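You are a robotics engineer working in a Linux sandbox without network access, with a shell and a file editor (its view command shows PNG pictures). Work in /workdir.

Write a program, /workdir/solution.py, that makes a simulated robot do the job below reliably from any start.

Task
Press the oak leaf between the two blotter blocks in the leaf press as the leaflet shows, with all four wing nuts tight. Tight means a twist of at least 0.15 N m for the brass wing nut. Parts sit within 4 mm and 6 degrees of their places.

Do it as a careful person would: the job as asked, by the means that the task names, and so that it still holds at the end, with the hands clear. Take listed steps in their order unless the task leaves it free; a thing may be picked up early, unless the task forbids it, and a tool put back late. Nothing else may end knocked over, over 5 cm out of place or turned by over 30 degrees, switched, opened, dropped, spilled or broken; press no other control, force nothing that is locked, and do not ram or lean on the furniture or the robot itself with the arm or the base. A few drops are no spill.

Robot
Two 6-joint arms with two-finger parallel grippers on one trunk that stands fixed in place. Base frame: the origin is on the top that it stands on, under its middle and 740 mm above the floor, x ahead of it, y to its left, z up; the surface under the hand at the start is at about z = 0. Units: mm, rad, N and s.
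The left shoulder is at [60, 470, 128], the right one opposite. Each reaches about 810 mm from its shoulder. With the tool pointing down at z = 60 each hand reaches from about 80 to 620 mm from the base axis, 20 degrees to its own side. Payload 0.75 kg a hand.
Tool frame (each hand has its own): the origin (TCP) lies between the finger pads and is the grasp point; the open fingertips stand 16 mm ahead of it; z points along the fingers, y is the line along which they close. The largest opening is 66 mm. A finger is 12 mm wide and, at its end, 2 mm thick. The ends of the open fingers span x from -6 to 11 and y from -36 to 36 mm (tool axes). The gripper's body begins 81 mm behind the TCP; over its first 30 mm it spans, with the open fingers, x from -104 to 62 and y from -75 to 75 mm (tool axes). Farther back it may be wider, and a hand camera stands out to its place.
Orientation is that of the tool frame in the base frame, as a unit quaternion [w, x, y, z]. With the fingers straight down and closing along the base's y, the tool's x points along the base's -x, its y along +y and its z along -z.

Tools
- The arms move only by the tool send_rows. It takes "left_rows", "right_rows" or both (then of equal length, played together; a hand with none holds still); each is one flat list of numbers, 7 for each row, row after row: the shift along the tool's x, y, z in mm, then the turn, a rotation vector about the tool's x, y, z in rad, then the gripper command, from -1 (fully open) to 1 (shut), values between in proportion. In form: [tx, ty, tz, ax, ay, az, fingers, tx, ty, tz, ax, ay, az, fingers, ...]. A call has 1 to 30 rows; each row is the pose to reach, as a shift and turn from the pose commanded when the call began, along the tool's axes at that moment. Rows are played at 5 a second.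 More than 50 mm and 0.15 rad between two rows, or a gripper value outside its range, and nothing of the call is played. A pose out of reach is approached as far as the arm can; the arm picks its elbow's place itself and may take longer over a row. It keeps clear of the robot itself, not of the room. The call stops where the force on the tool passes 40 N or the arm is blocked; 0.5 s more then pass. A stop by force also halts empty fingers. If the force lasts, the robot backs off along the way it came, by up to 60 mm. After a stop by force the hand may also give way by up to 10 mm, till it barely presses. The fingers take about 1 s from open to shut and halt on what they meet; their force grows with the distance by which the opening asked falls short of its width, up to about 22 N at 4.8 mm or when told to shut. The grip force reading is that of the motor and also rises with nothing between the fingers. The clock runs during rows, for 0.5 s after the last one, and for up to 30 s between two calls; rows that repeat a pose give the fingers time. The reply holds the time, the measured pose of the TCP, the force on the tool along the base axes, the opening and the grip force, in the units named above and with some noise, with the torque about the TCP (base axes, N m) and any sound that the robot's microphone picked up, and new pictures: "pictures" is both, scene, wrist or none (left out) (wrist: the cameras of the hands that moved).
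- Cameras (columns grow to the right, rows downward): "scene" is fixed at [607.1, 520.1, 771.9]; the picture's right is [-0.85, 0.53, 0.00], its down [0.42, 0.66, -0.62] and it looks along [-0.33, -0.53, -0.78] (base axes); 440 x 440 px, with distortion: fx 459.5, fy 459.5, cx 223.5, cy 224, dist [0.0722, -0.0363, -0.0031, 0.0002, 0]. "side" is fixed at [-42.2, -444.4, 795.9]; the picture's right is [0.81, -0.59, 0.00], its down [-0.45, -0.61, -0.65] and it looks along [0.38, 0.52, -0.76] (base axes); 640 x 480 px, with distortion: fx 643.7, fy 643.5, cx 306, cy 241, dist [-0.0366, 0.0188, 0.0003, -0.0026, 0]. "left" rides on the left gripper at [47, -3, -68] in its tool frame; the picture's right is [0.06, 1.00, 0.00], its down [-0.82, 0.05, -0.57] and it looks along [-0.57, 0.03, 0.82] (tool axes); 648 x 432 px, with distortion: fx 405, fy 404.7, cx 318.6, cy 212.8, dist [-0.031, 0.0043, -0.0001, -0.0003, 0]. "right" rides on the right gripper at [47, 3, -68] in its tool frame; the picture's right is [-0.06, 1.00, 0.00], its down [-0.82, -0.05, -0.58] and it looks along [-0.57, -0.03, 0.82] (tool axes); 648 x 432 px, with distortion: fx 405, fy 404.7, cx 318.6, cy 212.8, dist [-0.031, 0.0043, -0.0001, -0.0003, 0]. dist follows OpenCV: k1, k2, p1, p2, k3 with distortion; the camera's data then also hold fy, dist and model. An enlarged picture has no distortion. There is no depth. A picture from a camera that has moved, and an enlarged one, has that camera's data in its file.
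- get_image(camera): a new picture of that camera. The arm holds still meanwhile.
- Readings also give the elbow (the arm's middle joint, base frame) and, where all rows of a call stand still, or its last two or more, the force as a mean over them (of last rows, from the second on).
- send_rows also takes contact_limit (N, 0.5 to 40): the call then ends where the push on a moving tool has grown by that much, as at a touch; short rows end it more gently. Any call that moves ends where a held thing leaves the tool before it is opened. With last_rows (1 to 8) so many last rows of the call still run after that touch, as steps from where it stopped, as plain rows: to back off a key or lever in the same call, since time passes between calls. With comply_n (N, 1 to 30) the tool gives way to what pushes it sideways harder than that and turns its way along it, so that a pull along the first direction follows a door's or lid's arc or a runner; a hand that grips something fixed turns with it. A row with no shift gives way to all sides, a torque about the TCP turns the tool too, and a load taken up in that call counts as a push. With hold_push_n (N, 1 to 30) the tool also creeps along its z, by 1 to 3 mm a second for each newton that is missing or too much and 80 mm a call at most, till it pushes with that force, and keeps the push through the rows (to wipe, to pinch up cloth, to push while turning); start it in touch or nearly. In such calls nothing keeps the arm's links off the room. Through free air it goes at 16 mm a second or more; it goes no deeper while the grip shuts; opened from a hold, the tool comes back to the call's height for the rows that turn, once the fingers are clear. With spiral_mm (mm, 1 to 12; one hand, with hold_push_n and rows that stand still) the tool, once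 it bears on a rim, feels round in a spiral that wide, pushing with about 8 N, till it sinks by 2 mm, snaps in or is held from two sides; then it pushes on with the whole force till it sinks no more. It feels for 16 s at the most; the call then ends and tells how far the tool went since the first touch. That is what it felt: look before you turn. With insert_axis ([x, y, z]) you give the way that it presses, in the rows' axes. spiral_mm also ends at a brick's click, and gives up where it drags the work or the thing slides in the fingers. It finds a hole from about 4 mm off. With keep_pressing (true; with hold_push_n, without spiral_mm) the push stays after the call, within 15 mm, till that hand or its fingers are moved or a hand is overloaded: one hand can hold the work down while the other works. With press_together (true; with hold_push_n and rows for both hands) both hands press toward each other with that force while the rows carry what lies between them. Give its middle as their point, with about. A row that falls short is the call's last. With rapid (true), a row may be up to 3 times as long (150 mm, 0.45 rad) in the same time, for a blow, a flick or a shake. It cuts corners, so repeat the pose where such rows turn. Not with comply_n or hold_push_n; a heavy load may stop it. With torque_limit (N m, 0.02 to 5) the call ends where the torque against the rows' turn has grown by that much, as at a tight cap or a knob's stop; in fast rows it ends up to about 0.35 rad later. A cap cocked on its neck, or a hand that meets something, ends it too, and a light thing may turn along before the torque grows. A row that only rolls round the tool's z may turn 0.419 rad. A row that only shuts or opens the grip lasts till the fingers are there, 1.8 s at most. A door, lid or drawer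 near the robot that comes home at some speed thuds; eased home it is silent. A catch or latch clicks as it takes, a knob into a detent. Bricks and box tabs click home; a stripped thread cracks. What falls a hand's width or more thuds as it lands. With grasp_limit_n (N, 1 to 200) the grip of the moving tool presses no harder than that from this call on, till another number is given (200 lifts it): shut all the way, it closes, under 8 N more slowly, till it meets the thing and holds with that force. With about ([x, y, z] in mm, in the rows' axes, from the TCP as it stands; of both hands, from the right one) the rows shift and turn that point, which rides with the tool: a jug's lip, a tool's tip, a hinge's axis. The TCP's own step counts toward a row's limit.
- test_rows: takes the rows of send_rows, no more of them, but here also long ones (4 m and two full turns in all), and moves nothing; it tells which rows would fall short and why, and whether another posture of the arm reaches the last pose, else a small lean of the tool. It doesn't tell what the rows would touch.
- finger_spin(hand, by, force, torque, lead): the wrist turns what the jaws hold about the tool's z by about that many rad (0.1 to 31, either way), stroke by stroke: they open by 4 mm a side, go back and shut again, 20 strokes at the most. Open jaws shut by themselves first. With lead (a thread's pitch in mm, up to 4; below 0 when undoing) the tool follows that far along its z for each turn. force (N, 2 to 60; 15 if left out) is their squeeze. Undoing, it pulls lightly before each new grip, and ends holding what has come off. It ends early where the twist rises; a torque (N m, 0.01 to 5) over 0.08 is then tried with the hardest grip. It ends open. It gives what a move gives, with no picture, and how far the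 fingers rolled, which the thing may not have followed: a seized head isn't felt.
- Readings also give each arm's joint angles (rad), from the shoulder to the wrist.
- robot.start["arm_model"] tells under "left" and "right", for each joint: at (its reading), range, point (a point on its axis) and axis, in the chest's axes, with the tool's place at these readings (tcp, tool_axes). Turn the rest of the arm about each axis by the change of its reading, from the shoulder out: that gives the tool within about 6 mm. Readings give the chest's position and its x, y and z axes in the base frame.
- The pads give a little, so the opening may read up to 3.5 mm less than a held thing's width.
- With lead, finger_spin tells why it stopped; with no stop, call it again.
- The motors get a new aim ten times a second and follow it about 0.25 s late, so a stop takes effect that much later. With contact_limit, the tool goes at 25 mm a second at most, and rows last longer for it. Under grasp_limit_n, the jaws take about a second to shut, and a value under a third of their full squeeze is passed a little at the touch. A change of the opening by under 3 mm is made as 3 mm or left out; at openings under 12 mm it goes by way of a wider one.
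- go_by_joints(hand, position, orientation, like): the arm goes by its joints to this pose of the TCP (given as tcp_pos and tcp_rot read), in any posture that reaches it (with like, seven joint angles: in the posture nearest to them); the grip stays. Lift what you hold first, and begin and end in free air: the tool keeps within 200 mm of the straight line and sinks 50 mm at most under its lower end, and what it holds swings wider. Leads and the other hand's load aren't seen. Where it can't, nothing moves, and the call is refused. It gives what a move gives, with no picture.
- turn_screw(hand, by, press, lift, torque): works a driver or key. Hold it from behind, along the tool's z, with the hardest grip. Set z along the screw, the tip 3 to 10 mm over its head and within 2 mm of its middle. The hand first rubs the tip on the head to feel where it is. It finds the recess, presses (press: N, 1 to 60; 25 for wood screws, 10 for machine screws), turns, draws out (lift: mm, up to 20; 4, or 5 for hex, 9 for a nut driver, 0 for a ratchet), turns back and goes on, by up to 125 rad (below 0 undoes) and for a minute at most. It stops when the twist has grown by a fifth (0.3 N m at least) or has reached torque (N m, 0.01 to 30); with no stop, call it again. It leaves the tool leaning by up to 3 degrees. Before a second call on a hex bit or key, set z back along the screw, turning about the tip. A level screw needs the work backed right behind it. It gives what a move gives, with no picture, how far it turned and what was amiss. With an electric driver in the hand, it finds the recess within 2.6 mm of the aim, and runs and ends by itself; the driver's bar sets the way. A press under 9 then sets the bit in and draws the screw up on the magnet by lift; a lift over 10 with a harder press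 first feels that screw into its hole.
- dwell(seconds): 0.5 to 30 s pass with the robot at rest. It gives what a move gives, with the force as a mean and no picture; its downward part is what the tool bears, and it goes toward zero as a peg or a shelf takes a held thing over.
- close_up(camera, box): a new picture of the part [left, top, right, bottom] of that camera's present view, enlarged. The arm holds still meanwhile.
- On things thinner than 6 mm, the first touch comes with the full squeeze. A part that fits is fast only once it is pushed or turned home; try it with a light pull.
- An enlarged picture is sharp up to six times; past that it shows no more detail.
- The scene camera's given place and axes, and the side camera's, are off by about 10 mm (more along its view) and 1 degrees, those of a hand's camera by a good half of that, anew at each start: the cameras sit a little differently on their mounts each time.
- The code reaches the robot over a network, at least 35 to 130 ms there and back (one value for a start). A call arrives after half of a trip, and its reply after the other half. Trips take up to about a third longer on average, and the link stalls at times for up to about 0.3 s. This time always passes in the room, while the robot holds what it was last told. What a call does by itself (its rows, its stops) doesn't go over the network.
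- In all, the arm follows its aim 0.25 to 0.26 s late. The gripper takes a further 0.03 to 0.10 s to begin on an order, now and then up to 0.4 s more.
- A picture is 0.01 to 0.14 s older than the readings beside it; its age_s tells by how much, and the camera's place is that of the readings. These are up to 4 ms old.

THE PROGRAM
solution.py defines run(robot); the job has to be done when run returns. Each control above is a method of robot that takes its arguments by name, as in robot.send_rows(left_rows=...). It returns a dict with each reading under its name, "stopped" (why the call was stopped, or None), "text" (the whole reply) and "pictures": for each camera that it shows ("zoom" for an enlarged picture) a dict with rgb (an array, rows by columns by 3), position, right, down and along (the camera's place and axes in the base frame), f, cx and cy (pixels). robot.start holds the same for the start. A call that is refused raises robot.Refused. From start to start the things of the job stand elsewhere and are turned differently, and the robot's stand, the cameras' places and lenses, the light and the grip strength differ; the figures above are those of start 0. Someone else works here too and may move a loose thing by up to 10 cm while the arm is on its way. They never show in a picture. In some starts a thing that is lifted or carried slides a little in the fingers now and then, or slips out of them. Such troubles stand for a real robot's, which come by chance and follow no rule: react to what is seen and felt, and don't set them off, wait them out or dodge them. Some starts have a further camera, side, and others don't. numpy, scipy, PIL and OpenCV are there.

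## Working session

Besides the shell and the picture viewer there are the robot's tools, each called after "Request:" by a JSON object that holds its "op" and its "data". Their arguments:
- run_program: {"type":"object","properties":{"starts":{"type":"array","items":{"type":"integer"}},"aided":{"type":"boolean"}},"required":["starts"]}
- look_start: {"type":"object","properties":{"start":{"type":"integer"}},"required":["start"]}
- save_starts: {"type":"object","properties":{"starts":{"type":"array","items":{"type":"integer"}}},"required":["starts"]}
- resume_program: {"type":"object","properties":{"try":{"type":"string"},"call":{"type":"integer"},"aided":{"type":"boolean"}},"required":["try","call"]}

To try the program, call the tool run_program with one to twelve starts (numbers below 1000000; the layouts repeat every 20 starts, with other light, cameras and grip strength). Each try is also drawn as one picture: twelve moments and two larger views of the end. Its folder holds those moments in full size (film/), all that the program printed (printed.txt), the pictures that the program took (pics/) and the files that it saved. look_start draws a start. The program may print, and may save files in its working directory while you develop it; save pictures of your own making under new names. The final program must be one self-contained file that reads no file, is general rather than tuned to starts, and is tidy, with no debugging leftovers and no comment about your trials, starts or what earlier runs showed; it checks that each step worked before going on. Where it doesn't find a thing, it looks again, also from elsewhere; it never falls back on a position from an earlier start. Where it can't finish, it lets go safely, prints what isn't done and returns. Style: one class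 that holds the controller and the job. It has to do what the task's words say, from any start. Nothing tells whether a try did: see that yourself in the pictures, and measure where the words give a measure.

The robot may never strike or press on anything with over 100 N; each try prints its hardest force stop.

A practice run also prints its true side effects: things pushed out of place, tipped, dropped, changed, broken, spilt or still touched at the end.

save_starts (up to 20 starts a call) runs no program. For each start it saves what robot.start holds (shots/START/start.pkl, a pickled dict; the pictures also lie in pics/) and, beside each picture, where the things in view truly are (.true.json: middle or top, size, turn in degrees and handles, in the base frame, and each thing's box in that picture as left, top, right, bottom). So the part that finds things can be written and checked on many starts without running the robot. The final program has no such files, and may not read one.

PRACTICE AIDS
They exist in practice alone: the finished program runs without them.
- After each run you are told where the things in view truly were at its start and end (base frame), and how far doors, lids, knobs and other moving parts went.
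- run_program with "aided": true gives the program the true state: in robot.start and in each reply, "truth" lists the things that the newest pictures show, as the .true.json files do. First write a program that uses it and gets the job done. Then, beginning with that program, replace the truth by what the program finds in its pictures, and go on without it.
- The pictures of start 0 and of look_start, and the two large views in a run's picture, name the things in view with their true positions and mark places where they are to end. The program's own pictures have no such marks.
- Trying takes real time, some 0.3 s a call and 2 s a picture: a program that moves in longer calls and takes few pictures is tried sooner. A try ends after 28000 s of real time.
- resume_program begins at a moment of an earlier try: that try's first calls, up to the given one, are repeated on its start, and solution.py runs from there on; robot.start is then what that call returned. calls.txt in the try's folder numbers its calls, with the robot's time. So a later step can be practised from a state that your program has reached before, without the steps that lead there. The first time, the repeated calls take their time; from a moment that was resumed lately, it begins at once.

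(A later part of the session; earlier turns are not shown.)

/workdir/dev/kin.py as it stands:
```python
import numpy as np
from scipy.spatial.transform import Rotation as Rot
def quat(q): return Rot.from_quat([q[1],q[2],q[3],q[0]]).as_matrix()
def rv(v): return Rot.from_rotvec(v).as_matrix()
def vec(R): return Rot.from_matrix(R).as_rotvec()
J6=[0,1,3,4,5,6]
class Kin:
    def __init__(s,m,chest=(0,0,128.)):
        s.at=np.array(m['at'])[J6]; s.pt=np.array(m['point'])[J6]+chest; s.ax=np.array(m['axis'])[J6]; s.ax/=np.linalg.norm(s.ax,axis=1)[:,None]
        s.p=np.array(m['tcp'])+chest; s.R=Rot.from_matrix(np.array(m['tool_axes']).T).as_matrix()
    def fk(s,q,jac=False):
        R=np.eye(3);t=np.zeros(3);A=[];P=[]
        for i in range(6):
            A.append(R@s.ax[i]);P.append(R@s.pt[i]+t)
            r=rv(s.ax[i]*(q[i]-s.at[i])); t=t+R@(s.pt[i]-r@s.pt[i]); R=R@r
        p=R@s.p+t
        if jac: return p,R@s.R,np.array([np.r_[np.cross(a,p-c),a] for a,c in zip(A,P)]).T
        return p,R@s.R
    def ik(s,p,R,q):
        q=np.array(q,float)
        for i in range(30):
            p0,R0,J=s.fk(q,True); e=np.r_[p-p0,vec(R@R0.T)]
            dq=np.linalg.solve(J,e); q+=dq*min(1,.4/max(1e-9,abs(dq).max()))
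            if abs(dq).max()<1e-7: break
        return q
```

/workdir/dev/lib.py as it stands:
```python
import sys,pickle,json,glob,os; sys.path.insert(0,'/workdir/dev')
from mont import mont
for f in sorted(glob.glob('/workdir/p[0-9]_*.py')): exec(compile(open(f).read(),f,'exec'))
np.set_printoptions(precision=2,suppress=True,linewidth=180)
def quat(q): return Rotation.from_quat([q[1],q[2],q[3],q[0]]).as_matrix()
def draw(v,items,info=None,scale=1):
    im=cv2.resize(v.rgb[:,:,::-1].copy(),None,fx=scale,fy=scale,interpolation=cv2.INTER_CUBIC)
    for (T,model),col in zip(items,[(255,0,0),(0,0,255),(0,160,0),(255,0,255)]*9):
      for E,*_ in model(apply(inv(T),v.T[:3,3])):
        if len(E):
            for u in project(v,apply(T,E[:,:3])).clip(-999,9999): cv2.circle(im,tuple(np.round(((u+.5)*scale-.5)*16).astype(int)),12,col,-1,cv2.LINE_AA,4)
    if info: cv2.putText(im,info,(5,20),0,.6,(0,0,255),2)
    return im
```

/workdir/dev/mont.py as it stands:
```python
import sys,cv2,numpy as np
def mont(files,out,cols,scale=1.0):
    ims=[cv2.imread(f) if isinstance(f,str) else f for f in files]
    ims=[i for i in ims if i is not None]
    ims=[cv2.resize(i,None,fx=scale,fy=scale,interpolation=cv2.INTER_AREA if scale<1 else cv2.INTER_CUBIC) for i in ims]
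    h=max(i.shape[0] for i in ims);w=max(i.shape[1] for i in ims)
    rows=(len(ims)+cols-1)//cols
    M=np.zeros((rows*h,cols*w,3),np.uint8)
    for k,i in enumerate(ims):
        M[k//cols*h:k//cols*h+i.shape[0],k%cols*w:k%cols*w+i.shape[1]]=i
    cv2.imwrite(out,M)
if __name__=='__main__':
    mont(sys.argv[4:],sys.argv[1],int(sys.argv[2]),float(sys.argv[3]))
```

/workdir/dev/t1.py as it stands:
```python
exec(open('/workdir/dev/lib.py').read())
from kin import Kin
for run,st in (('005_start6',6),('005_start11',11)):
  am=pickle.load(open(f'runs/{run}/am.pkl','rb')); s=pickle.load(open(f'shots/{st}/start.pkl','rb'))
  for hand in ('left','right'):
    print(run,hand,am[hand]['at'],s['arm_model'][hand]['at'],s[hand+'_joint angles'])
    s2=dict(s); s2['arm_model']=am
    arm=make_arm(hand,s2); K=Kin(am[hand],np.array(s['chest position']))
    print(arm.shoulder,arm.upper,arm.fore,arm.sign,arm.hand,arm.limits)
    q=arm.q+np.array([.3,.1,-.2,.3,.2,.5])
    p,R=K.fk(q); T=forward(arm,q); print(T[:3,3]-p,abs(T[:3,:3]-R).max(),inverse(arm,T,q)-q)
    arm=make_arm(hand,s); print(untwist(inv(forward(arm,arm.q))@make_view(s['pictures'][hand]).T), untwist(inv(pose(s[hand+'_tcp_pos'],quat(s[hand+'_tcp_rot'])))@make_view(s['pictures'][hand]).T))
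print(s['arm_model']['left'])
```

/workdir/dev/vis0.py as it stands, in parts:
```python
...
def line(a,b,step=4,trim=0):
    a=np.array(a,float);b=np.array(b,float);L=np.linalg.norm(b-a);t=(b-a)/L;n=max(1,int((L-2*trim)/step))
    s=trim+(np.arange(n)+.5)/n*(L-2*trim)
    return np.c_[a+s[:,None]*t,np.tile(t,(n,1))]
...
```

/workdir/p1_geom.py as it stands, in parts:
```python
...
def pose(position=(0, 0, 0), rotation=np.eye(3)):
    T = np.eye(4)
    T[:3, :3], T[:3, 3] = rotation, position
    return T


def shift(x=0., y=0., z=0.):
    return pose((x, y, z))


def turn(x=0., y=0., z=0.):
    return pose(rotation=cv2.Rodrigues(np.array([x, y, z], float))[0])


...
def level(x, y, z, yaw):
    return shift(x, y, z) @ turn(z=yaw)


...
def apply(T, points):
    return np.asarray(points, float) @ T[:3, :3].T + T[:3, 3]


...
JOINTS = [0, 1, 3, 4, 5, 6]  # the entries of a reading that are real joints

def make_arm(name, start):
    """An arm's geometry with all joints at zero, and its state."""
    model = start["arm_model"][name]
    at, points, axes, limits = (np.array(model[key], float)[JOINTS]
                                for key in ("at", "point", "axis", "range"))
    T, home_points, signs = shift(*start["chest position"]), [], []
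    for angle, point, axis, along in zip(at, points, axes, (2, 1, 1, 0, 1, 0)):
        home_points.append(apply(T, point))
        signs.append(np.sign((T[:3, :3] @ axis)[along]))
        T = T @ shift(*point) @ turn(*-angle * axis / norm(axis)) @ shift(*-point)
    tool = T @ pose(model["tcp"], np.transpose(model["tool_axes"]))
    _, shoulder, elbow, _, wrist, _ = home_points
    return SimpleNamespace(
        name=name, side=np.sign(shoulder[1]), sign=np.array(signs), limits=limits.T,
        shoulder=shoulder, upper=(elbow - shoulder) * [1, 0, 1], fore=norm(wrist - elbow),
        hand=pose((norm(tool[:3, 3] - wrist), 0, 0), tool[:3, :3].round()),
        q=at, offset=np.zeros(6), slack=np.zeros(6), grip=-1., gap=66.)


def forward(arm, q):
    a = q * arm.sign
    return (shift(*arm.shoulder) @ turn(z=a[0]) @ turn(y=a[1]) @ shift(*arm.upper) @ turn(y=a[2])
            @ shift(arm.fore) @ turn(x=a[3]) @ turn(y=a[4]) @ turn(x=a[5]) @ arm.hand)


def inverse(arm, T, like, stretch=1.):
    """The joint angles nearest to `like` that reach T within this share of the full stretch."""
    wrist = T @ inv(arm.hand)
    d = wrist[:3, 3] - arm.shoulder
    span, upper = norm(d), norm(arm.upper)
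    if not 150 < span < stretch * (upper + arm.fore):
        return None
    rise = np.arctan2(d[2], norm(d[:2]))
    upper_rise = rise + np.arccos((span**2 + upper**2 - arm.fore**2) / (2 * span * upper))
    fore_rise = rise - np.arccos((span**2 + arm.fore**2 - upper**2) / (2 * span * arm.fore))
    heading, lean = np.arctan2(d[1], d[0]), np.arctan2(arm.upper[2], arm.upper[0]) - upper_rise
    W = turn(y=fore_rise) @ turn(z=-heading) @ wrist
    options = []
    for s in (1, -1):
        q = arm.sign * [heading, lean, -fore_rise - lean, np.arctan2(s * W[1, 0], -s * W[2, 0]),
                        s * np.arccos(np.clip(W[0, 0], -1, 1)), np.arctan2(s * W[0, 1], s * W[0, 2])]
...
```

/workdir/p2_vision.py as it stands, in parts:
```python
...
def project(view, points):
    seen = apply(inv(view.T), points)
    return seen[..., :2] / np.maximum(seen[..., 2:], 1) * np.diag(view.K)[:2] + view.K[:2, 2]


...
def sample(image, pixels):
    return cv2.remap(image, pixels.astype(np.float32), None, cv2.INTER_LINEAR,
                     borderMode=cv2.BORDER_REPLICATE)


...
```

```bash
cd /workdir && cat > dev/t2.py <<'E'
exec(open('/workdir/dev/lib.py').read())
s=pickle.load(open(f'shots/6/start.pkl','rb'))
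for name in ('left','right'):
    model = s["arm_model"][name]
    at, points, axes, limits = (np.array(model[key], float)[JOINTS] for key in ("at", "point", "axis", "range"))
    T=shift(*s["chest position"])
    for angle, point, axis in zip(at, points, axes):
        print(apply(T,point),T[:3,:3]@axis)
        T = T @ shift(*point) @ turn(*-angle * axis / norm(axis)) @ shift(*-point)
    print(T @ pose(model["tcp"], np.transpose(model["tool_axes"])))
for k in range(20):
    s=pickle.load(open(f'shots/{k}/start.pkl','rb')); print(k,s['chest position'],s['chest axes'],s['arm_model']['left']['point'][0],s['arm_model']['right']['point'][0], s['left_tcp_pos'],s['right_tcp_pos'])
E
python3 dev/t2.py
```

```text
[ 60.1 470.1  80.1] [ 0.  0. -1.]
[ 60.1 470.1 128.1] [0. 1. 0.]
[119.68 470.08 428.12] [ 0.  1. -0.]
[119.58 470.12 628.17] [ 0. -0. -1.]
[119.55 470.07 728.09] [0. 1. 0.]
[119.56 470.07 832.91] [ 0. -0. -1.]
[[  1.     0.    -0.   119.45]
 [ -0.     1.     0.   470.04]
 [  0.     0.     1.   927.82]
 [  0.     0.     0.     1.  ]]
[  60.1 -469.9   80.1] [0. 0. 1.]
[  60.1 -469.9  128.1] [0. 1. 0.]
[ 119.66 -469.89  428.11] [ 0.  1. -0.]
[ 119.63 -469.86  628.09] [0. 0. 1.]
[ 119.66 -469.91  728.1 ] [0. 1. 0.]
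[ 119.71 -469.88  832.82] [ 0. -0.  1.]
[[   1.     -0.     -0.    119.63]
 [   0.      1.     -0.   -469.92]
 [   0.     -0.      1.    927.83]
 [   0.      0.      0.      1.  ]]
0 [0.1, -0.1, 127.9] [[1.0, 0.0, 0.0], [0.0, 1.0, 0.0], [0.0, 0.0, 1.0]] [60.0, 470.0, -48.0] [60.0, -470.0, -48.0] [275.8, 84.2, 279.5] [359.6, -210.8, 225.5]
1 [0.1, 0.0, 127.9] [[1.0, 0.0, 0.0], [0.0, 1.0, 0.0], [0.0, 0.0, 1.0]] [60.0, 470.0, -48.0] [60.0, -470.0, -48.0] [322.8, 142.1, 225.2] [324.7, -138.3, 254.4]
2 [0.0, 0.1, 128.1] [[1.0, 0.0, 0.0], [0.0, 1.0, 0.0], [0.0, 0.0, 1.0]] [60.0, 470.0, -48.0] [60.0, -470.0, -48.0] [335.8, 106.1, 224.8] [305.2, -176.9, 293.5]
3 [0.0, -0.1, 128.1] [[1.0, 0.0004, 0.0], [-0.0004, 1.0, 0.0], [0.0, 0.0, 1.0]] [60.0, 470.0, -48.0] [60.0, -470.0, -48.0] [322.0, 144.0, 225.1] [318.6, -150.4, 224.7]
4 [0.2, -0.0, 128.0] [[1.0, 0.0, 0.0], [0.0, 1.0, 0.0], [0.0, 0.0, 1.0]] [60.0, 470.0, -48.0] [60.0, -470.0, -48.0] [285.8, 38.4, 260.8] [346.3, -232.9, 249.0]
5 [-0.1, -0.0, 127.8] [[1.0, 0.0, 0.0], [0.0, 1.0, 0.0], [0.0, 0.0, 1.0]] [60.0, 470.0, -48.0] [60.0, -470.0, -48.0] [337.1, 104.7, 245.2] [318.0, -151.0, 225.8]
6 [0.1, 0.1, 128.1] [[1.0, 0.0, 0.0], [0.0, 1.0, 0.0], [0.0, 0.0, 1.0]] [60.0, 470.0, -48.0] [60.0, -470.0, -48.0] [288.1, 20.1, 223.8] [352.4, -306.9, 226.2]
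7 [0.1, -0.1, 128.0] [[1.0, 0.0, 0.0], [0.0, 1.0, 0.0], [0.0, 0.0, 1.0]] [60.0, 470.0, -48.0] [60.0, -470.0, -48.0] [288.1, -3.1, 223.9] [321.3, -267.6, 251.7]
8 [-0.0, -0.1, 127.9] [[1.0, 0.0, 0.0], [0.0, 1.0, 0.0], [0.0, 0.0, 1.0]] [60.0, 470.0, -48.0] [60.0, -470.0, -48.0] [332.2, 116.6, 224.5] [322.8, -141.4, 247.7]
9 [0.2, -0.1, 127.9] [[1.0, 0.0004, 0.0], [-0.0004, 1.0, 0.0], [0.0, 0.0, 1.0]] [60.0, 470.0, -48.0] [60.0, -470.0, -48.0] [319.7, 148.8, 224.2] [334.8, -111.0, 257.2]
10 [-0.2, -0.1, 128.1] [[1.0, 0.0, 0.0], [0.0, 1.0, 0.0], [0.0, 0.0, 1.0]] [60.0, 470.0, -48.0] [60.0, -470.0, -48.0] [348.2, 54.6, 224.0] [345.1, -234.6, 225.7]
11 [0.0, 0.1, 128.0] [[1.0, 0.0, 0.0], [0.0, 1.0, 0.0], [0.0, 0.0, 1.0]] [60.0, 470.0, -48.0] [60.0, -470.0, -48.0] [345.0, 74.4, 223.9] [343.0, -237.1, 226.4]
12 [0.0, -0.0, 128.0] [[1.0, 0.0, 0.0], [0.0, 1.0, 0.0], [0.0, 0.0, 1.0]] [60.0, 470.0, -48.0] [60.0, -470.0, -48.0] [396.2, 470.0, 258.4] [316.8, -273.0, 263.5]
13 [-0.1, 0.0, 127.9] [[1.0, 0.0004, 0.0], [-0.0004, 1.0, 0.0], [0.0, 0.0, 1.0]] [60.0, 470.0, -48.0] [60.0, -470.0, -48.0] [344.2, 77.7, 245.1] [314.3, -160.0, 282.9]
14 [0.1, -0.2, 128.1] [[1.0, 0.0, 0.0], [0.0, 1.0, 0.0], [0.0, 0.0, 1.0]] [60.0, 470.0, -48.0] [60.0, -470.0, -48.0] [336.4, 104.9, 224.0] [357.5, -214.6, 225.7]
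15 [-0.0, 0.0, 127.9] [[1.0, 0.0, 0.0], [0.0, 1.0, 0.0], [0.0, 0.0, 1.0]] [60.0, 470.0, -48.0] [60.0, -470.0, -48.0] [336.0, 103.9, 224.3] [348.4, -229.4, 225.3]
16 [-0.2, 0.1, 128.1] [[1.0, 0.0, 0.0], [0.0, 1.0, 0.0], [0.0, 0.0, 1.0]] [60.0, 470.0, -48.0] [60.0, -470.0, -48.0] [340.0, 92.6, 225.0] [353.2, -221.0, 226.4]
17 [-0.1, -0.2, 127.9] [[1.0, 0.0004, 0.0], [-0.0004, 1.0, 0.0], [0.0, 0.0, 1.0]] [60.0, 470.0, -48.0] [60.0, -470.0, -48.0] [334.5, 110.9, 224.8] [285.2, -208.7, 310.3]
18 [-0.1, 0.1, 128.1] [[1.0, 0.0004, 0.0], [-0.0004, 1.0, 0.0], [0.0, 0.0, 1.0]] [60.0, 470.0, -48.0] [60.0, -470.0, -48.0] [335.1, 107.8, 224.2] [365.0, -201.7, 225.6]
19 [-0.1, -0.1, 127.9] [[1.0, 0.0004, 0.0], [-0.0004, 1.0, 0.0], [0.0, 0.0, 1.0]] [60.0, 470.0, -48.0] [60.0, -470.0, -48.0] [340.8, 89.7, 224.1] [318.4, -152.2, 254.5]
```

```bash
cd /workdir && python3 - <<'E'
s=open('p1_geom.py').read()
i=s.index('def make_arm'); 
s=s[:i]+'''def make_arm(name, start):
    """An arm's geometry with all joints at zero, and its state."""
    model = start["arm_model"][name]
    at, points, axes, limits = (np.array(model[key], float)[JOINTS]
                                for key in ("at", "point", "axis", "range"))
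    T, home_points, signs = shift(*np.round(start["chest position"])), [], []
    for angle, point, axis in zip(at, points, axes):
        home_points.append(apply(T, point))
        signs.append(np.sign((T[:3, :3] @ axis).sum()))
        T = T @ shift(*point) @ turn(*-angle * axis / norm(axis)) @ shift(*-point)
    _, shoulder, elbow, _, wrist, _ = home_points
    return SimpleNamespace(
        name=name, side=np.sign(shoulder[1]), sign=np.array(signs), limits=limits.T,
        shoulder=shoulder, upper=(elbow - shoulder) * [1, 0, 1], fore=norm(wrist - elbow),
        hand=norm(apply(T, model["tcp"]) - wrist),
        q=at, offset=np.zeros(6), slack=np.zeros(6), grip=-1., gap=66.)


def forward(arm, q):
    a = q * arm.sign
    return (shift(*arm.shoulder) @ turn(z=a[0]) @ turn(y=a[1]) @ shift(*arm.upper) @ turn(y=a[2])
            @ shift(z=arm.fore) @ turn(z=a[3]) @ turn(y=a[4]) @ turn(z=a[5]) @ shift(z=arm.hand))


def inverse(arm, T, like, stretch=1.):
    """The joint angles nearest to `like` that reach T within this share of the full stretch."""
    d = T[:3, 3] - arm.hand * T[:3, 2] - arm.shoulder
    span, upper = norm(d), norm(arm.upper)
    if not 150 < span < stretch * (upper + arm.fore):
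        return None
    heading, lean = np.arctan2(d[1], d[0]), np.arctan2(norm(d[:2]), d[2])
    upper_lean = (lean - np.arccos((span**2 + upper**2 - arm.fore**2) / (2 * span * upper))
                  - np.arctan2(arm.upper[0], arm.upper[2]))
    fore_lean = lean + np.arccos((span**2 + arm.fore**2 - upper**2) / (2 * span * arm.fore))
    W = turn(y=-fore_lean) @ turn(z=-heading) @ T
    options = [arm.sign * [heading, upper_lean, fore_lean - upper_lean,
                           np.arctan2(s * W[1, 2], s * W[0, 2]), s * np.arccos(min(W[2, 2], 1)),
                           np.arctan2(s * W[2, 1], -s * W[2, 0])] for s in (1, -1)]
    return min(options, key=lambda q: norm((q - like)[3:5]))


def droop(arm, q):
    """How far each joint rests from its command: the middle and half the width of the dead band."""
    lever = (apply(turn(y=q[1]), arm.upper)[0] + arm.fore * np.sin(q[1] + q[2]) - 450) / 100
    return (np.array([0, -17.5 - 4.5 * lever, -8.5, 0, 0, 0]) / 1000,
            np.array([2.2, 11.8 + 2.6 * lever, 6.2, 2.4, 2.6, 2.2]) / 1000)
'''
open('p1_geom.py','w').write(s)
E
python3 dev/t1.py | head -40; python3 dev/an8.py
```

```text
005_start6 left [1.10148, 0.60493, 0.0, 0.68731, 0.00035, 1.86768, 1.09589] [1.10148, 0.60493, 0.0, 0.68731, 0.00035, 1.86768, 1.09589] [1.101, 0.606, 0.0, 0.688, 0.0, 1.868, 1.096]
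[ 60. 470. 128.] [ 59.58  -0.   300.02] 299.9645979065379 [-1.  1.  1. -1.  1. -1.] 199.7320489237118 [[-3.05 -1.82  0.03 -3.05 -1.83 -3.05]
 [ 3.05  1.22  3.11  3.05  2.2   3.05]]
[-0.15 -0.12 -0.19] 0.0009354653599313312 [ 0. -0.  0.  0.  0.  0.]
[ 45.74  -2.38 -68.77  -0.49  -0.46   1.46] [ 45.73  -2.37 -68.68  -0.49  -0.46   1.46]
005_start6 right [0.5058, -0.07156, 0.0, 1.66103, 0.00419, 1.56765, 0.50265] [0.5058, -0.07156, 0.0, 1.66103, 0.00419, 1.56765, 0.50265] [0.506, -0.072, 0.0, 1.662, 0.003, 1.567, 0.503]
[  60. -470.  128.] [ 59.56   0.   300.01] 299.9953499830216 [1. 1. 1. 1. 1. 1.] 199.72566231442985 [[-3.05 -1.82  0.03 -3.05 -1.83 -3.05]
 [ 3.05  1.22  3.11  3.05  2.2   3.05]]
[-0.12 -0.03 -0.07] 0.0009332200478034958 [ 0. -0.  0. -0. -0.  0.]
[ 47.33   2.94 -68.08  -0.47  -0.5    1.57] [ 47.29   2.72 -68.06  -0.47  -0.5    1.57]
005_start11 left [0.94684, 0.50667, 0.0, 0.85521, 0.00017, 1.79751, 0.94178] [0.94684, 0.50667, 0.0, 0.85521, 0.00017, 1.79751, 0.94178] [0.946, 0.506, 0.0, 0.855, 0.0, 1.798, 0.942]
[ 60. 470. 128.] [ 59.51   0.   300.08] 300.03388141926337 [-1.  1.  1. -1.  1. -1.] 199.73104958472064 [[-3.05 -1.82  0.03 -3.05 -1.83 -3.05]
 [ 3.05  1.22  3.11  3.05  2.2   3.05]]
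[-0.19 -0.13  0.08] 0.0008345660429806001 [ 0. -0.  0. -0. -0. -0.]
[ 47.27  -4.   -68.84  -0.49  -0.46   1.46] [ 47.37  -4.12 -68.99  -0.49  -0.46   1.46]
005_start11 right [0.68696, 0.03176, 0.0, 1.53903, 0.00227, 1.58371, 0.68731] [0.68696, 0.03176, 0.0, 1.53903, 0.00227, 1.58371, 0.68731] [0.688, 0.031, 0.0, 1.539, 0.002, 1.583, 0.688]
[  60. -470.  128.] [ 59.57   0.   300.04] 300.0000666570676 [1. 1. 1. 1. 1. 1.] 199.7157415992738 [[-3.05 -1.82  0.03 -3.05 -1.83 -3.05]
 [ 3.05  1.22  3.11  3.05  2.2   3.05]]
[-0.12 -0.13  0.03] 0.0008701611376372154 [ 0.  0.  0.  0. -0.  0.]
[ 46.95   2.77 -68.08  -0.47  -0.5    1.58] [ 46.79   2.46 -68.06  -0.47  -0.5    1.57]
{'at': [0.94684, 0.50667, 0.0, 0.85521, 0.00017, 1.79751, 0.94178], 'range': [[-3.05433, 3.05433], [-1.81514, 1.22173], [0.0, 0.0], [0.03491, 3.10669], [-3.05433, 3.05433], [-1.8326, 2.19911], [-3.05433, 3.05433]], 'point': [[60.0, 470.0, -48.0], [60.0, 470.0, 0.0], [60.0, 470.0, 0.0], [175.5, 309.6, 233.5], [289.8, 150.8, 274.9], [347.0, 71.4, 295.7], [345.9, 73.0, 191.0]], 'axis': [[0.0, 0.0, -1.0], [0.8115, 0.5843, 0.0], [0.0, 0.0, 0.0], [0.8115, 0.5843, 0.0], [-0.5716, 0.7939, -0.2075], [0.8115, 0.5843, -0.0001], [0.0104, -0.0143, 0.9998]], 'slides': [False, False, False, False, False, False, False], 'tcp': [345.0, 74.3, 96.0], 'tool_axes': [[-0.9999, 0.0042, 0.0097], [0.0044, 0.9999, 0.0143], [-0.0097, 0.0143, -0.9999]]}Traceback (most recent call last):
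  File "/workdir/dev/an8.py", line 13, in <module>
    print(run,hand,arm.sign,arm.upper,arm.fore,arm.hand[0,3],'dq mrad',np.mean(dq,0)*1e3,np.std(dq,0)*1e3)
                                               ~~~~~~~~^^^^^
IndexError: invalid index to scalar variable.
```

```bash
cd /workdir && sed -i 's/arm.hand\[0,3\]/arm.hand/' dev/an8.py && python3 dev/an8.py
```

```text
005_start6 left [-1.  1.  1. -1.  1. -1.] [ 59.58  -0.   300.02] 299.9645979065379 199.7320489237118 dq mrad [-1.06 -3.65  5.31 -1.36 -2.43 -1.88] [1.77 2.53 3.18 0.8  1.84 1.55]
005_start6 right [1. 1. 1. 1. 1. 1.] [ 59.56   0.   300.01] 299.9953499830216 199.72566231442985 dq mrad [-0.1   1.14 -1.81  0.66  1.46 -0.39] [0.61 0.53 1.14 0.57 0.92 0.81]
005_start11 left [-1.  1.  1. -1.  1. -1.] [ 59.51   0.   300.08] 300.03388141926337 199.73104958472064 dq mrad [-0.05  3.29 -4.33 -0.41  1.07 -0.17] [0.87 3.83 6.24 0.96 2.72 0.7 ]
005_start11 right [1. 1. 1. 1. 1. 1.] [ 59.57   0.   300.04] 300.0000666570676 199.7157415992738 dq mrad [-0.16  0.65 -1.11 -0.2   0.97 -0.4 ] [0.77 0.73 1.21 0.44 0.68 0.71]
```

View /workdir/dev/m1.png

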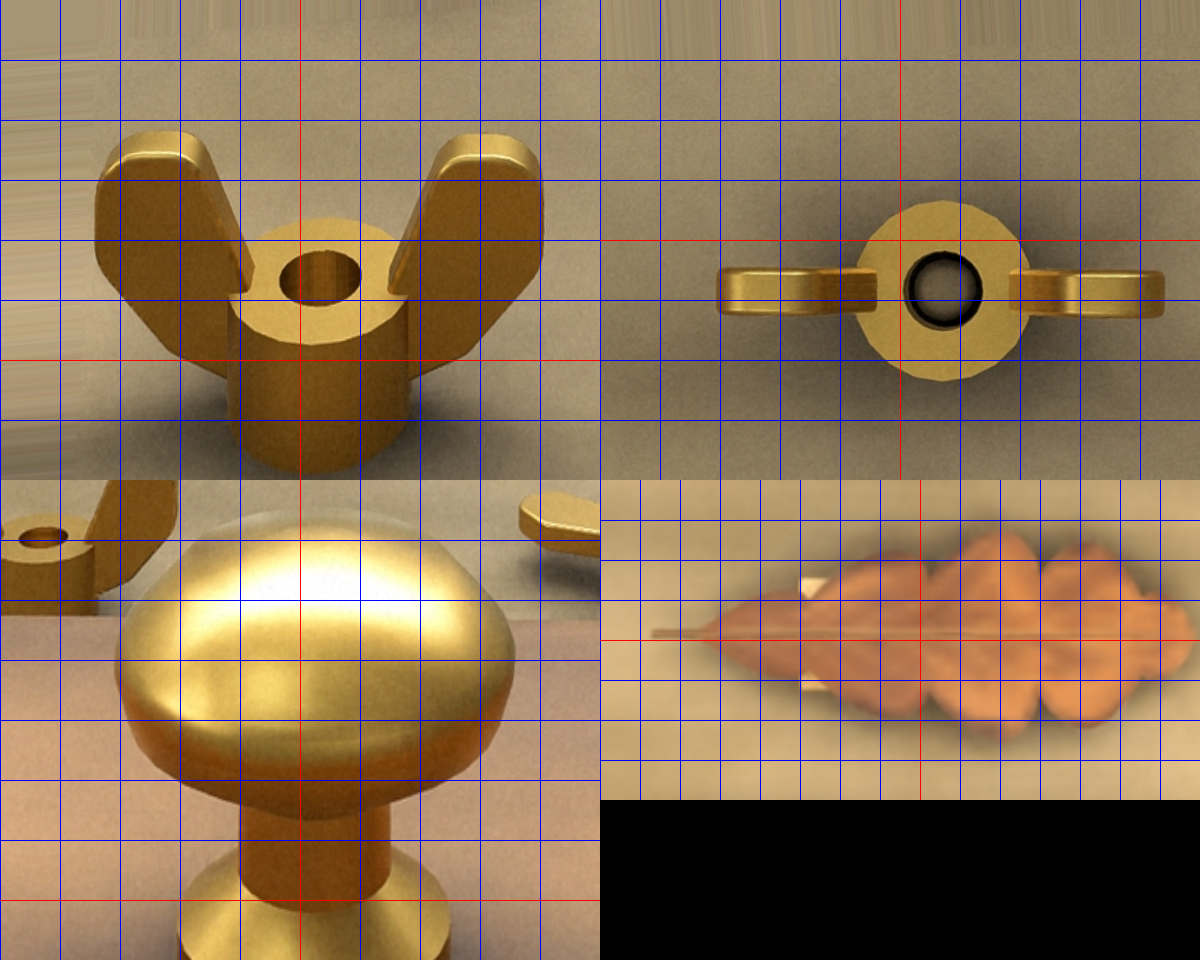

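```bash
cd /workdir && cat dev/vis0.py | sed -n 1,200p | tail -45; cat dev/an5.py | head -40; python3 - <<'E'
exec(open('/workdir/dev/lib.py').read())
V=pickle.load(open('dev/views005.pkl','rb'))
print([k for k in V if 'cal' not in k[1]])
print(json.dumps(json.load(open(glob.glob('shots/11/pics/*scene.true.json')[0])))[:2500])
E
```

```text
        if not len(E): continue
        uv=proj(v,app(T,E[:,:3])); t=proj(v,app(T,E[:,:3]+.1*E[:,3:]))-uv; t/=np.linalg.norm(t,axis=1)[:,None]+1e-12
        n=t[:,::-1]*[1,-1]   # ccw seen from the camera: n points inward
        d,s,ok=search(v,uv,n,r,kind,np.array(w,float))
        out.append(np.c_[E[:,:3],uv+d[:,None]*n,n,np.clip(s/th-.3,0,1),np.full(len(E),gi)][ok])
    return np.vstack(out)
def fit(views,T0,model,sig,radii=(16,10,6,4,3,3),T=None):
    T=T0 if T is None else T; W=1/np.array(sig,float)
    for r in radii:
        M=[measure(v,T,model,r) for v in views]
        res=lambda T:np.concatenate([((proj(v,app(T,m[:,:3]))-m[:,3:5])*m[:,5:7]).sum(1) for v,m in zip(views,M)])
        w0=np.concatenate([m[:,7] for m in M])
        e=res(T); J=np.array([(res(T@twist(d))-e)/d.sum() for d in np.diag([.01]*3+[1e-4]*3)]).T
        x=np.zeros(6); x0=untwist(inv(T0)@T)
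        for c in(r/1.5,r/3,r/5,r/5):
            c=max(c,.6); w=w0/(1+((e+J@x)/c)**2)**2/c**2
            H=(J.T*w)@J+np.diag(W**2); x=-np.linalg.solve(H,J.T@(w*e)+W**2*x0)
        T=T@twist(x)
    e=res(T); good=(abs(e)<1.2)*w0
    return T,dict(score=good.sum()/max(1,len(e)),n=len(e),M=M,e=e,H=H)
def draw(v,T,model,info=None,scale=1):
    im=cv2.resize(v['rgb'][:,:,::-1].copy(),None,fx=scale,fy=scale,interpolation=cv2.INTER_CUBIC)
    for E,*_ in model(app(inv(T),v['T'][:3,3])):
        if len(E):
            for u in proj(v,app(T,E[:,:3])): cv2.circle(im,tuple(np.round(((u+.5)*scale-.5)*16).astype(int)),12,(255,0,0),-1,cv2.LINE_AA,4)
    if info: cv2.putText(im,info,(5,20),0,.6,(0,0,255),2)
    return im
def cyl(x,y,z0,z1,r,eye,step=3):
    d=eye[:2]-(x,y); d/=np.linalg.norm(d); n=np.array([-d[1],d[0]])*r
    return np.vstack([line((x+n[0],y+n[1],z0),(x+n[0],y+n[1],z1),step),line((x-n[0],y-n[1],z1),(x-n[0],y-n[1],z0),step)])
def base_model(a=76.3,b=30.2,sx=89,sy=39,h=42,r=3,A=105,B=55,t=20):
    def m(eye):
        top=[];bot=[]
        C=rect(A,B,0)
        for p,q in zip(C,np.roll(C,-1,0)):
            if np.cross(q-p,eye-p)[2]>0: top.append(line(p,q,5,4))
            else: bot.append(line(p-[0,0,t],q-[0,0,t],5,4))
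        return [(loop(rect(a,b,0),4,2),'line',(1,0,0),.06),
                (np.vstack(top),'step',(0,1,0),.03),
                (np.vstack([cyl(x,y,6,h-4,r,eye) for x,y,_ in rect(sx,sy,0)]),'step',(.2,-1,-1),.08)]
    return m
def ortho(v,z,x0,x1,y0,y1,s=2.):
    X,Y=np.meshgrid(np.arange(x0,x1,s),np.arange(y0,y1,s))
    uv=proj(v,np.dstack([X,Y,0*X+z]))
    return samp(v['ch'],uv),samp(v['free'],uv,cv2.INTER_NEAREST,cv2.BORDER_CONSTANT),X,Y
import sys,pickle; sys.path.insert(0,'/workdir/dev')
from vis0 import *; from mont import mont
import an3
def finger_model(gap,x0=2.5,w=4.8,c=0.,t=1.7,a=.36,b=.36,a2=.36,b2=.07,L=35):
    def m(eye):
        out=[]
        for s in(1,-1):
            y=gap/2+c
            P=np.array([[x0+w+a*L,y+t+b*L,16-L],[x0+w,y+t,16],[x0+w,y,16],[x0-w,y,16],[x0-w-a2*L,y+b2*L,16-L]])*[1,s,1]
            if s<0:P=P[::-1]
            for p,q,n in zip(P,P[1:],(24,2,16,24)[::s]):
                f=(np.arange(n)+.5)/n*.9+.05; out.append(np.c_[p+f[:,None]*(q-p),np.tile((q-p)/np.linalg.norm(q-p),(n,1))])
        return [(np.vstack(out),'step',(-1,0,0),.15)]
    return m
if __name__=='__main__':
  items=[]
  for i in range(20):
    s=pickle.load(open(f'shots/{i}/start.pkl','rb'))
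    for h in('left','right'):
        items.append((make_view(s['pictures'][h]),pose(s[h+'_tcp_pos'],quat(s[h+'_tcp_rot'])),s[h+'_finger_gap']))
  n0=len(items)
  for e in pickle.load(open('runs/006_start11/log.pkl','rb')):
    if '_g' in e['name']:
        h=e['cam'];s=e['read']; items.append((make_view(e['pic']),pose(s[h+'_tcp_pos'],quat(s[h+'_tcp_rot'])),s[h+'_finger_gap']))
  sig=[4,4,4,.007,.007,.007]
  p=dict(w=4.8,c=0.,t=1.7,a=.36,b=.36,a2=.36,b2=.07)
  Ts=[]
  for v,T0,g in items:
      best=max((fit([v],T0,finger_model(g),sig,(30,20,12,6,4,3),T=T0@twist([dx,dy,0,0,0,0])) for dx in(-4,4) for dy in(-4,4)),key=lambda r:r[1]['score'])
      Ts.append(best[0])
  from scipy.optimize import least_squares
  from scipy.sparse import lil_matrix
  grp=list(range(n0))+[n0+(k%2) for k in range(len(items)-n0)]
  X=np.array([untwist(inv(items[grp.index(k)][1])@Ts[grp.index(k)]) for k in range(n0+2)]); pv=np.array(list(p.values()))
  for it in range(5):
      Ms=[]
      for (v,T0,g),k in zip(items,grp):
          mod=finger_model(g,2.5,*pv); M=measure(v,T0@twist(X[k]),mod,[12,6,4,3,3][it]); E0=mod(0)[0][0]
          Ms.append((M,np.argmin(np.linalg.norm(M[:,None,:3]-E0[None,:,:3],axis=2),1)))
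      def res(z):
[(6, 'leaf_top'), (6, 'leaf_top_z0'), (6, 'leaf_o1'), (6, 'leaf_o1_z0'), (6, 'leaf_o2'), (6, 'leaf_o2_z0'), (6, 'base_o1'), (6, 'base_o1_z0'), (6, 'base_o2'), (6, 'base_o2_z0'), (6, 'plate_top'), (6, 'plate_top_z0'), (6, 'plate_o1'), (6, 'plate_o1_z0'), (6, 'plate_o2'), (6, 'plate_o2_z0'), (6, 'nut_top'), (6, 'nut_top_z0'), (6, 'nut_o1'), (6, 'nut_o1_z0'), (6, 'nut_o2'), (6, 'nut_o2_z0'), (11, 'leaf_top'), (11, 'leaf_top_z0'), (11, 'leaf_o1'), (11, 'leaf_o1_z0'), (11, 'leaf_o2'), (11, 'leaf_o2_z0'), (11, 'base_top'), (11, 'base_top_z0'), (11, 'plate_top'), (11, 'plate_top_z0'), (11, 'plate_o1'), (11, 'plate_o1_z0'), (11, 'plate_o2'), (11, 'plate_o2_z0'), (11, 'nut_top'), (11, 'nut_top_z0'), (11, 'nut_o1'), (11, 'nut_o1_z0'), (11, 'nut_o2'), (11, 'nut_o2_z0')]
{"time_s": 0.0, "things": [{"name": "leaf press base", "centre": [277.0, -8.0, 40.0], "size": [210.0, 110.0, 62.0], "yaw": -179.0, "tilt": 0, "foot_top_z": [9.0, 72.0], "box": [145, 192, 277, 272]}, {"name": "blotter block", "centre": [222.0, 228.0, 26.0], "size": [148.0, 56.0, 9.0], "yaw": -93.0, "tilt": 0, "foot_top_z": [21.0, 30.0], "box": [253, 287, 323, 375]}, {"name": "blotter block", "centre": [402.0, 220.0, 26.0], "size": [148.0, 56.0, 9.0], "yaw": -93.0, "tilt": 0, "foot_top_z": [21.0, 30.0], "box": [133, 304, 187, 399]}, {"name": "orange oak leaf", "centre": [312.0, 229.0, 22.0], "size": [135.0, 52.0, 2.0], "yaw": -93.0, "tilt": 0, "foot_top_z": [21.0, 23.0], "box": [202, 306, 240, 383]}, {"name": "press top plate", "centre": [221.0, -247.0, 43.0], "size": [210.0, 110.0, 47.0], "yaw": -93.0, "tilt": 0, "foot_top_z": [19.0, 66.0], "box": [177, 135, 246, 195]}, {"name": "brass wing nut", "centre": [328.0, -212.0, 20.0], "size": [36.0, 14.0, 21.0], "yaw": -93.0, "tilt": 0, "foot_top_z": [9.0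, 30.0], "box": [159, 171, 167, 186]}, {"name": "brass wing nut", "centre": [398.0, -215.0, 20.0], "size": [36.0, 14.0, 21.0], "yaw": -93.0, "tilt": 0, "foot_top_z": [9.0, 30.0], "box": [124, 175, 132, 190]}, {"name": "brass wing nut", "centre": [340.0, -297.0, 16.0], "size": [36.0, 14.0, 21.0], "yaw": 118.0, "tilt": 90, "foot_top_z": [9.0, 23.0], "box": [143, 157, 157, 167]}, {"name": "brass wing nut", "centre": [394.0, -295.0, 20.0], "size": [36.0, 14.0, 21.0], "yaw": -93.0, "tilt": 0, "foot_top_z": [9.0, 30.0], "box": [122, 156, 130, 170]}, {"name": "press parts board", "centre": [306.0, -11.0, 11.0], "size": [720.0, 280.0, 21.0], "yaw": -93.0, "tilt": 0, "foot_top_z": [0.0, 21.0], "box": [106, 145, 348, 449]}, {"name": "leaf press leaflet", "centre": [575.0, -15.0, 133.0], "size": [420.0, 193.0, 265.0], "yaw": -90.0, "tilt": 0, "foot_top_z": [0.0, 265.0], "box": [-3, 100, 102, 377]}]}
```

```bash
cd /workdir && python3 - <<'E'
exec(open('/workdir/dev/lib.py').read())
V=pickle.load(open('dev/views005.pkl','rb'))
mont([V[k].rgb[:,:,::-1] for k in [(11,'plate_top'),(11,'plate_o1'),(11,'plate_o2'),(6,'plate_o1'),(11,'leaf_o1'),(6,'nut_o1')]],'dev/m1.png',2)
import collections
c=collections.Counter()
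for k in range(20):
  for f in glob.glob(f'shots/{k}/pics/*.true.json'):
    for t in json.load(open(f))['things']: c[t['name'],tuple(t['size'])]+=1
print(c)
E
```

```text
Traceback (most recent call last):
  File "<stdin>", line 8, in <module>
KeyError: 'size'
```

View /workdir/dev/m1.png

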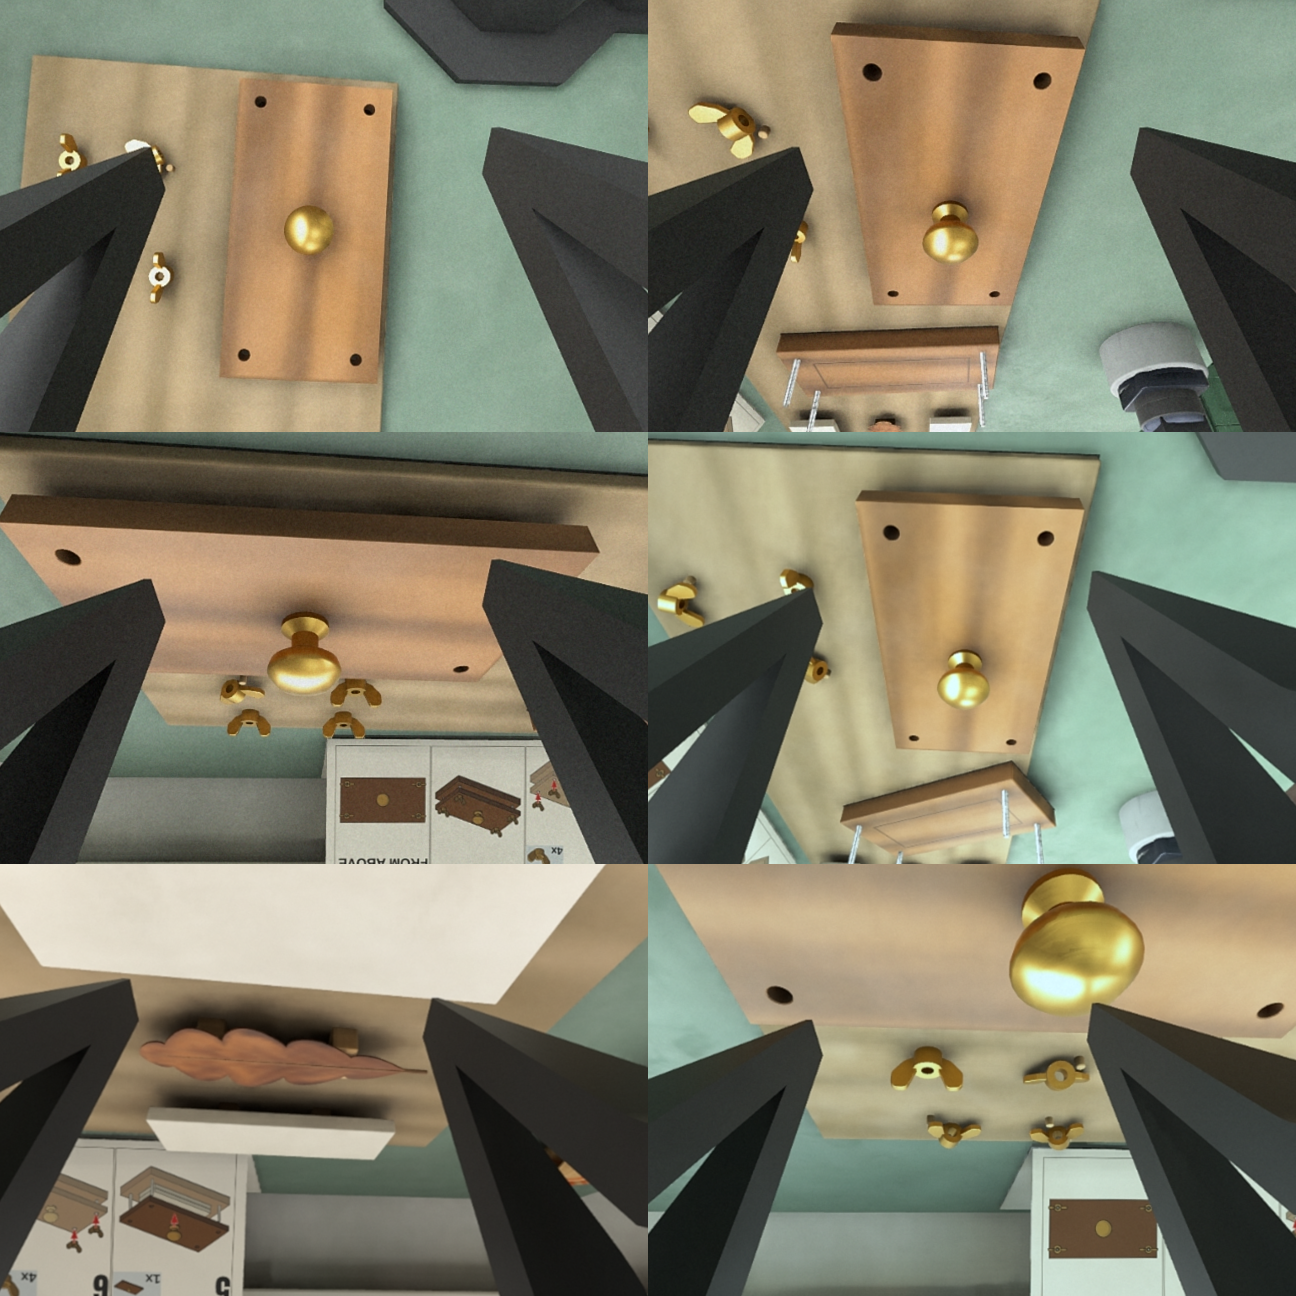

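```bash
cd /workdir && python3 - <<'E'
exec(open('/workdir/dev/lib.py').read())
import collections
c=collections.Counter()
for k in range(20):
  for f in glob.glob(f'shots/{k}/pics/*.true.json'):
    for t in json.load(open(f))['things']: c[t['name'],tuple(t.get('size',()))]+=1
for k,v in sorted(c.items()): print(k,v)
V=pickle.load(open('dev/views005.pkl','rb'))
def rectify(v,T,ext,s):
    X,Y=np.meshgrid(np.arange(ext[0],ext[1],1/s),np.arange(ext[3],ext[2],-1/s))
    im=sample(v.rgb,project(v,apply(T,np.dstack([X,Y,0*X]))))[:,:,::-1].copy()
    for x in range(ext[0],ext[1],10): cv2.line(im,(int((x-ext[0])*s),0),(int((x-ext[0])*s),9999),(255,0,0) if x else (0,0,255),1)
    for y in range(ext[2],ext[3],10): cv2.line(im,(0,int((ext[3]-y)*s)),(9999,int((ext[3]-y)*s)),(255,0,0) if y else (0,0,255),1)
    return im
mont([rectify(V[11,'leaf_top_z0'],level(312,229,23,np.radians(-93)),(-80,80,-40,40),8),rectify(V[6,'leaf_top_z0'],level(300,225,23,-np.pi/2),(-80,80,-40,40),8)],'dev/m1.png',1)
E
```

```text
('blotter block', (148.0, 56.0, 9.0)) 160
('brass wing nut', (36.0, 14.0, 21.0)) 320
('leaf press base', (210.0, 110.0, 62.0)) 80
('leaf press leaflet', (420.0, 193.0, 265.0)) 80
('orange oak leaf', (135.0, 52.0, 2.0)) 80
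('press parts board', (720.0, 280.0, 21.0)) 80
('press top plate', (210.0, 110.0, 47.0)) 80
('striped runner', ()) 16
```

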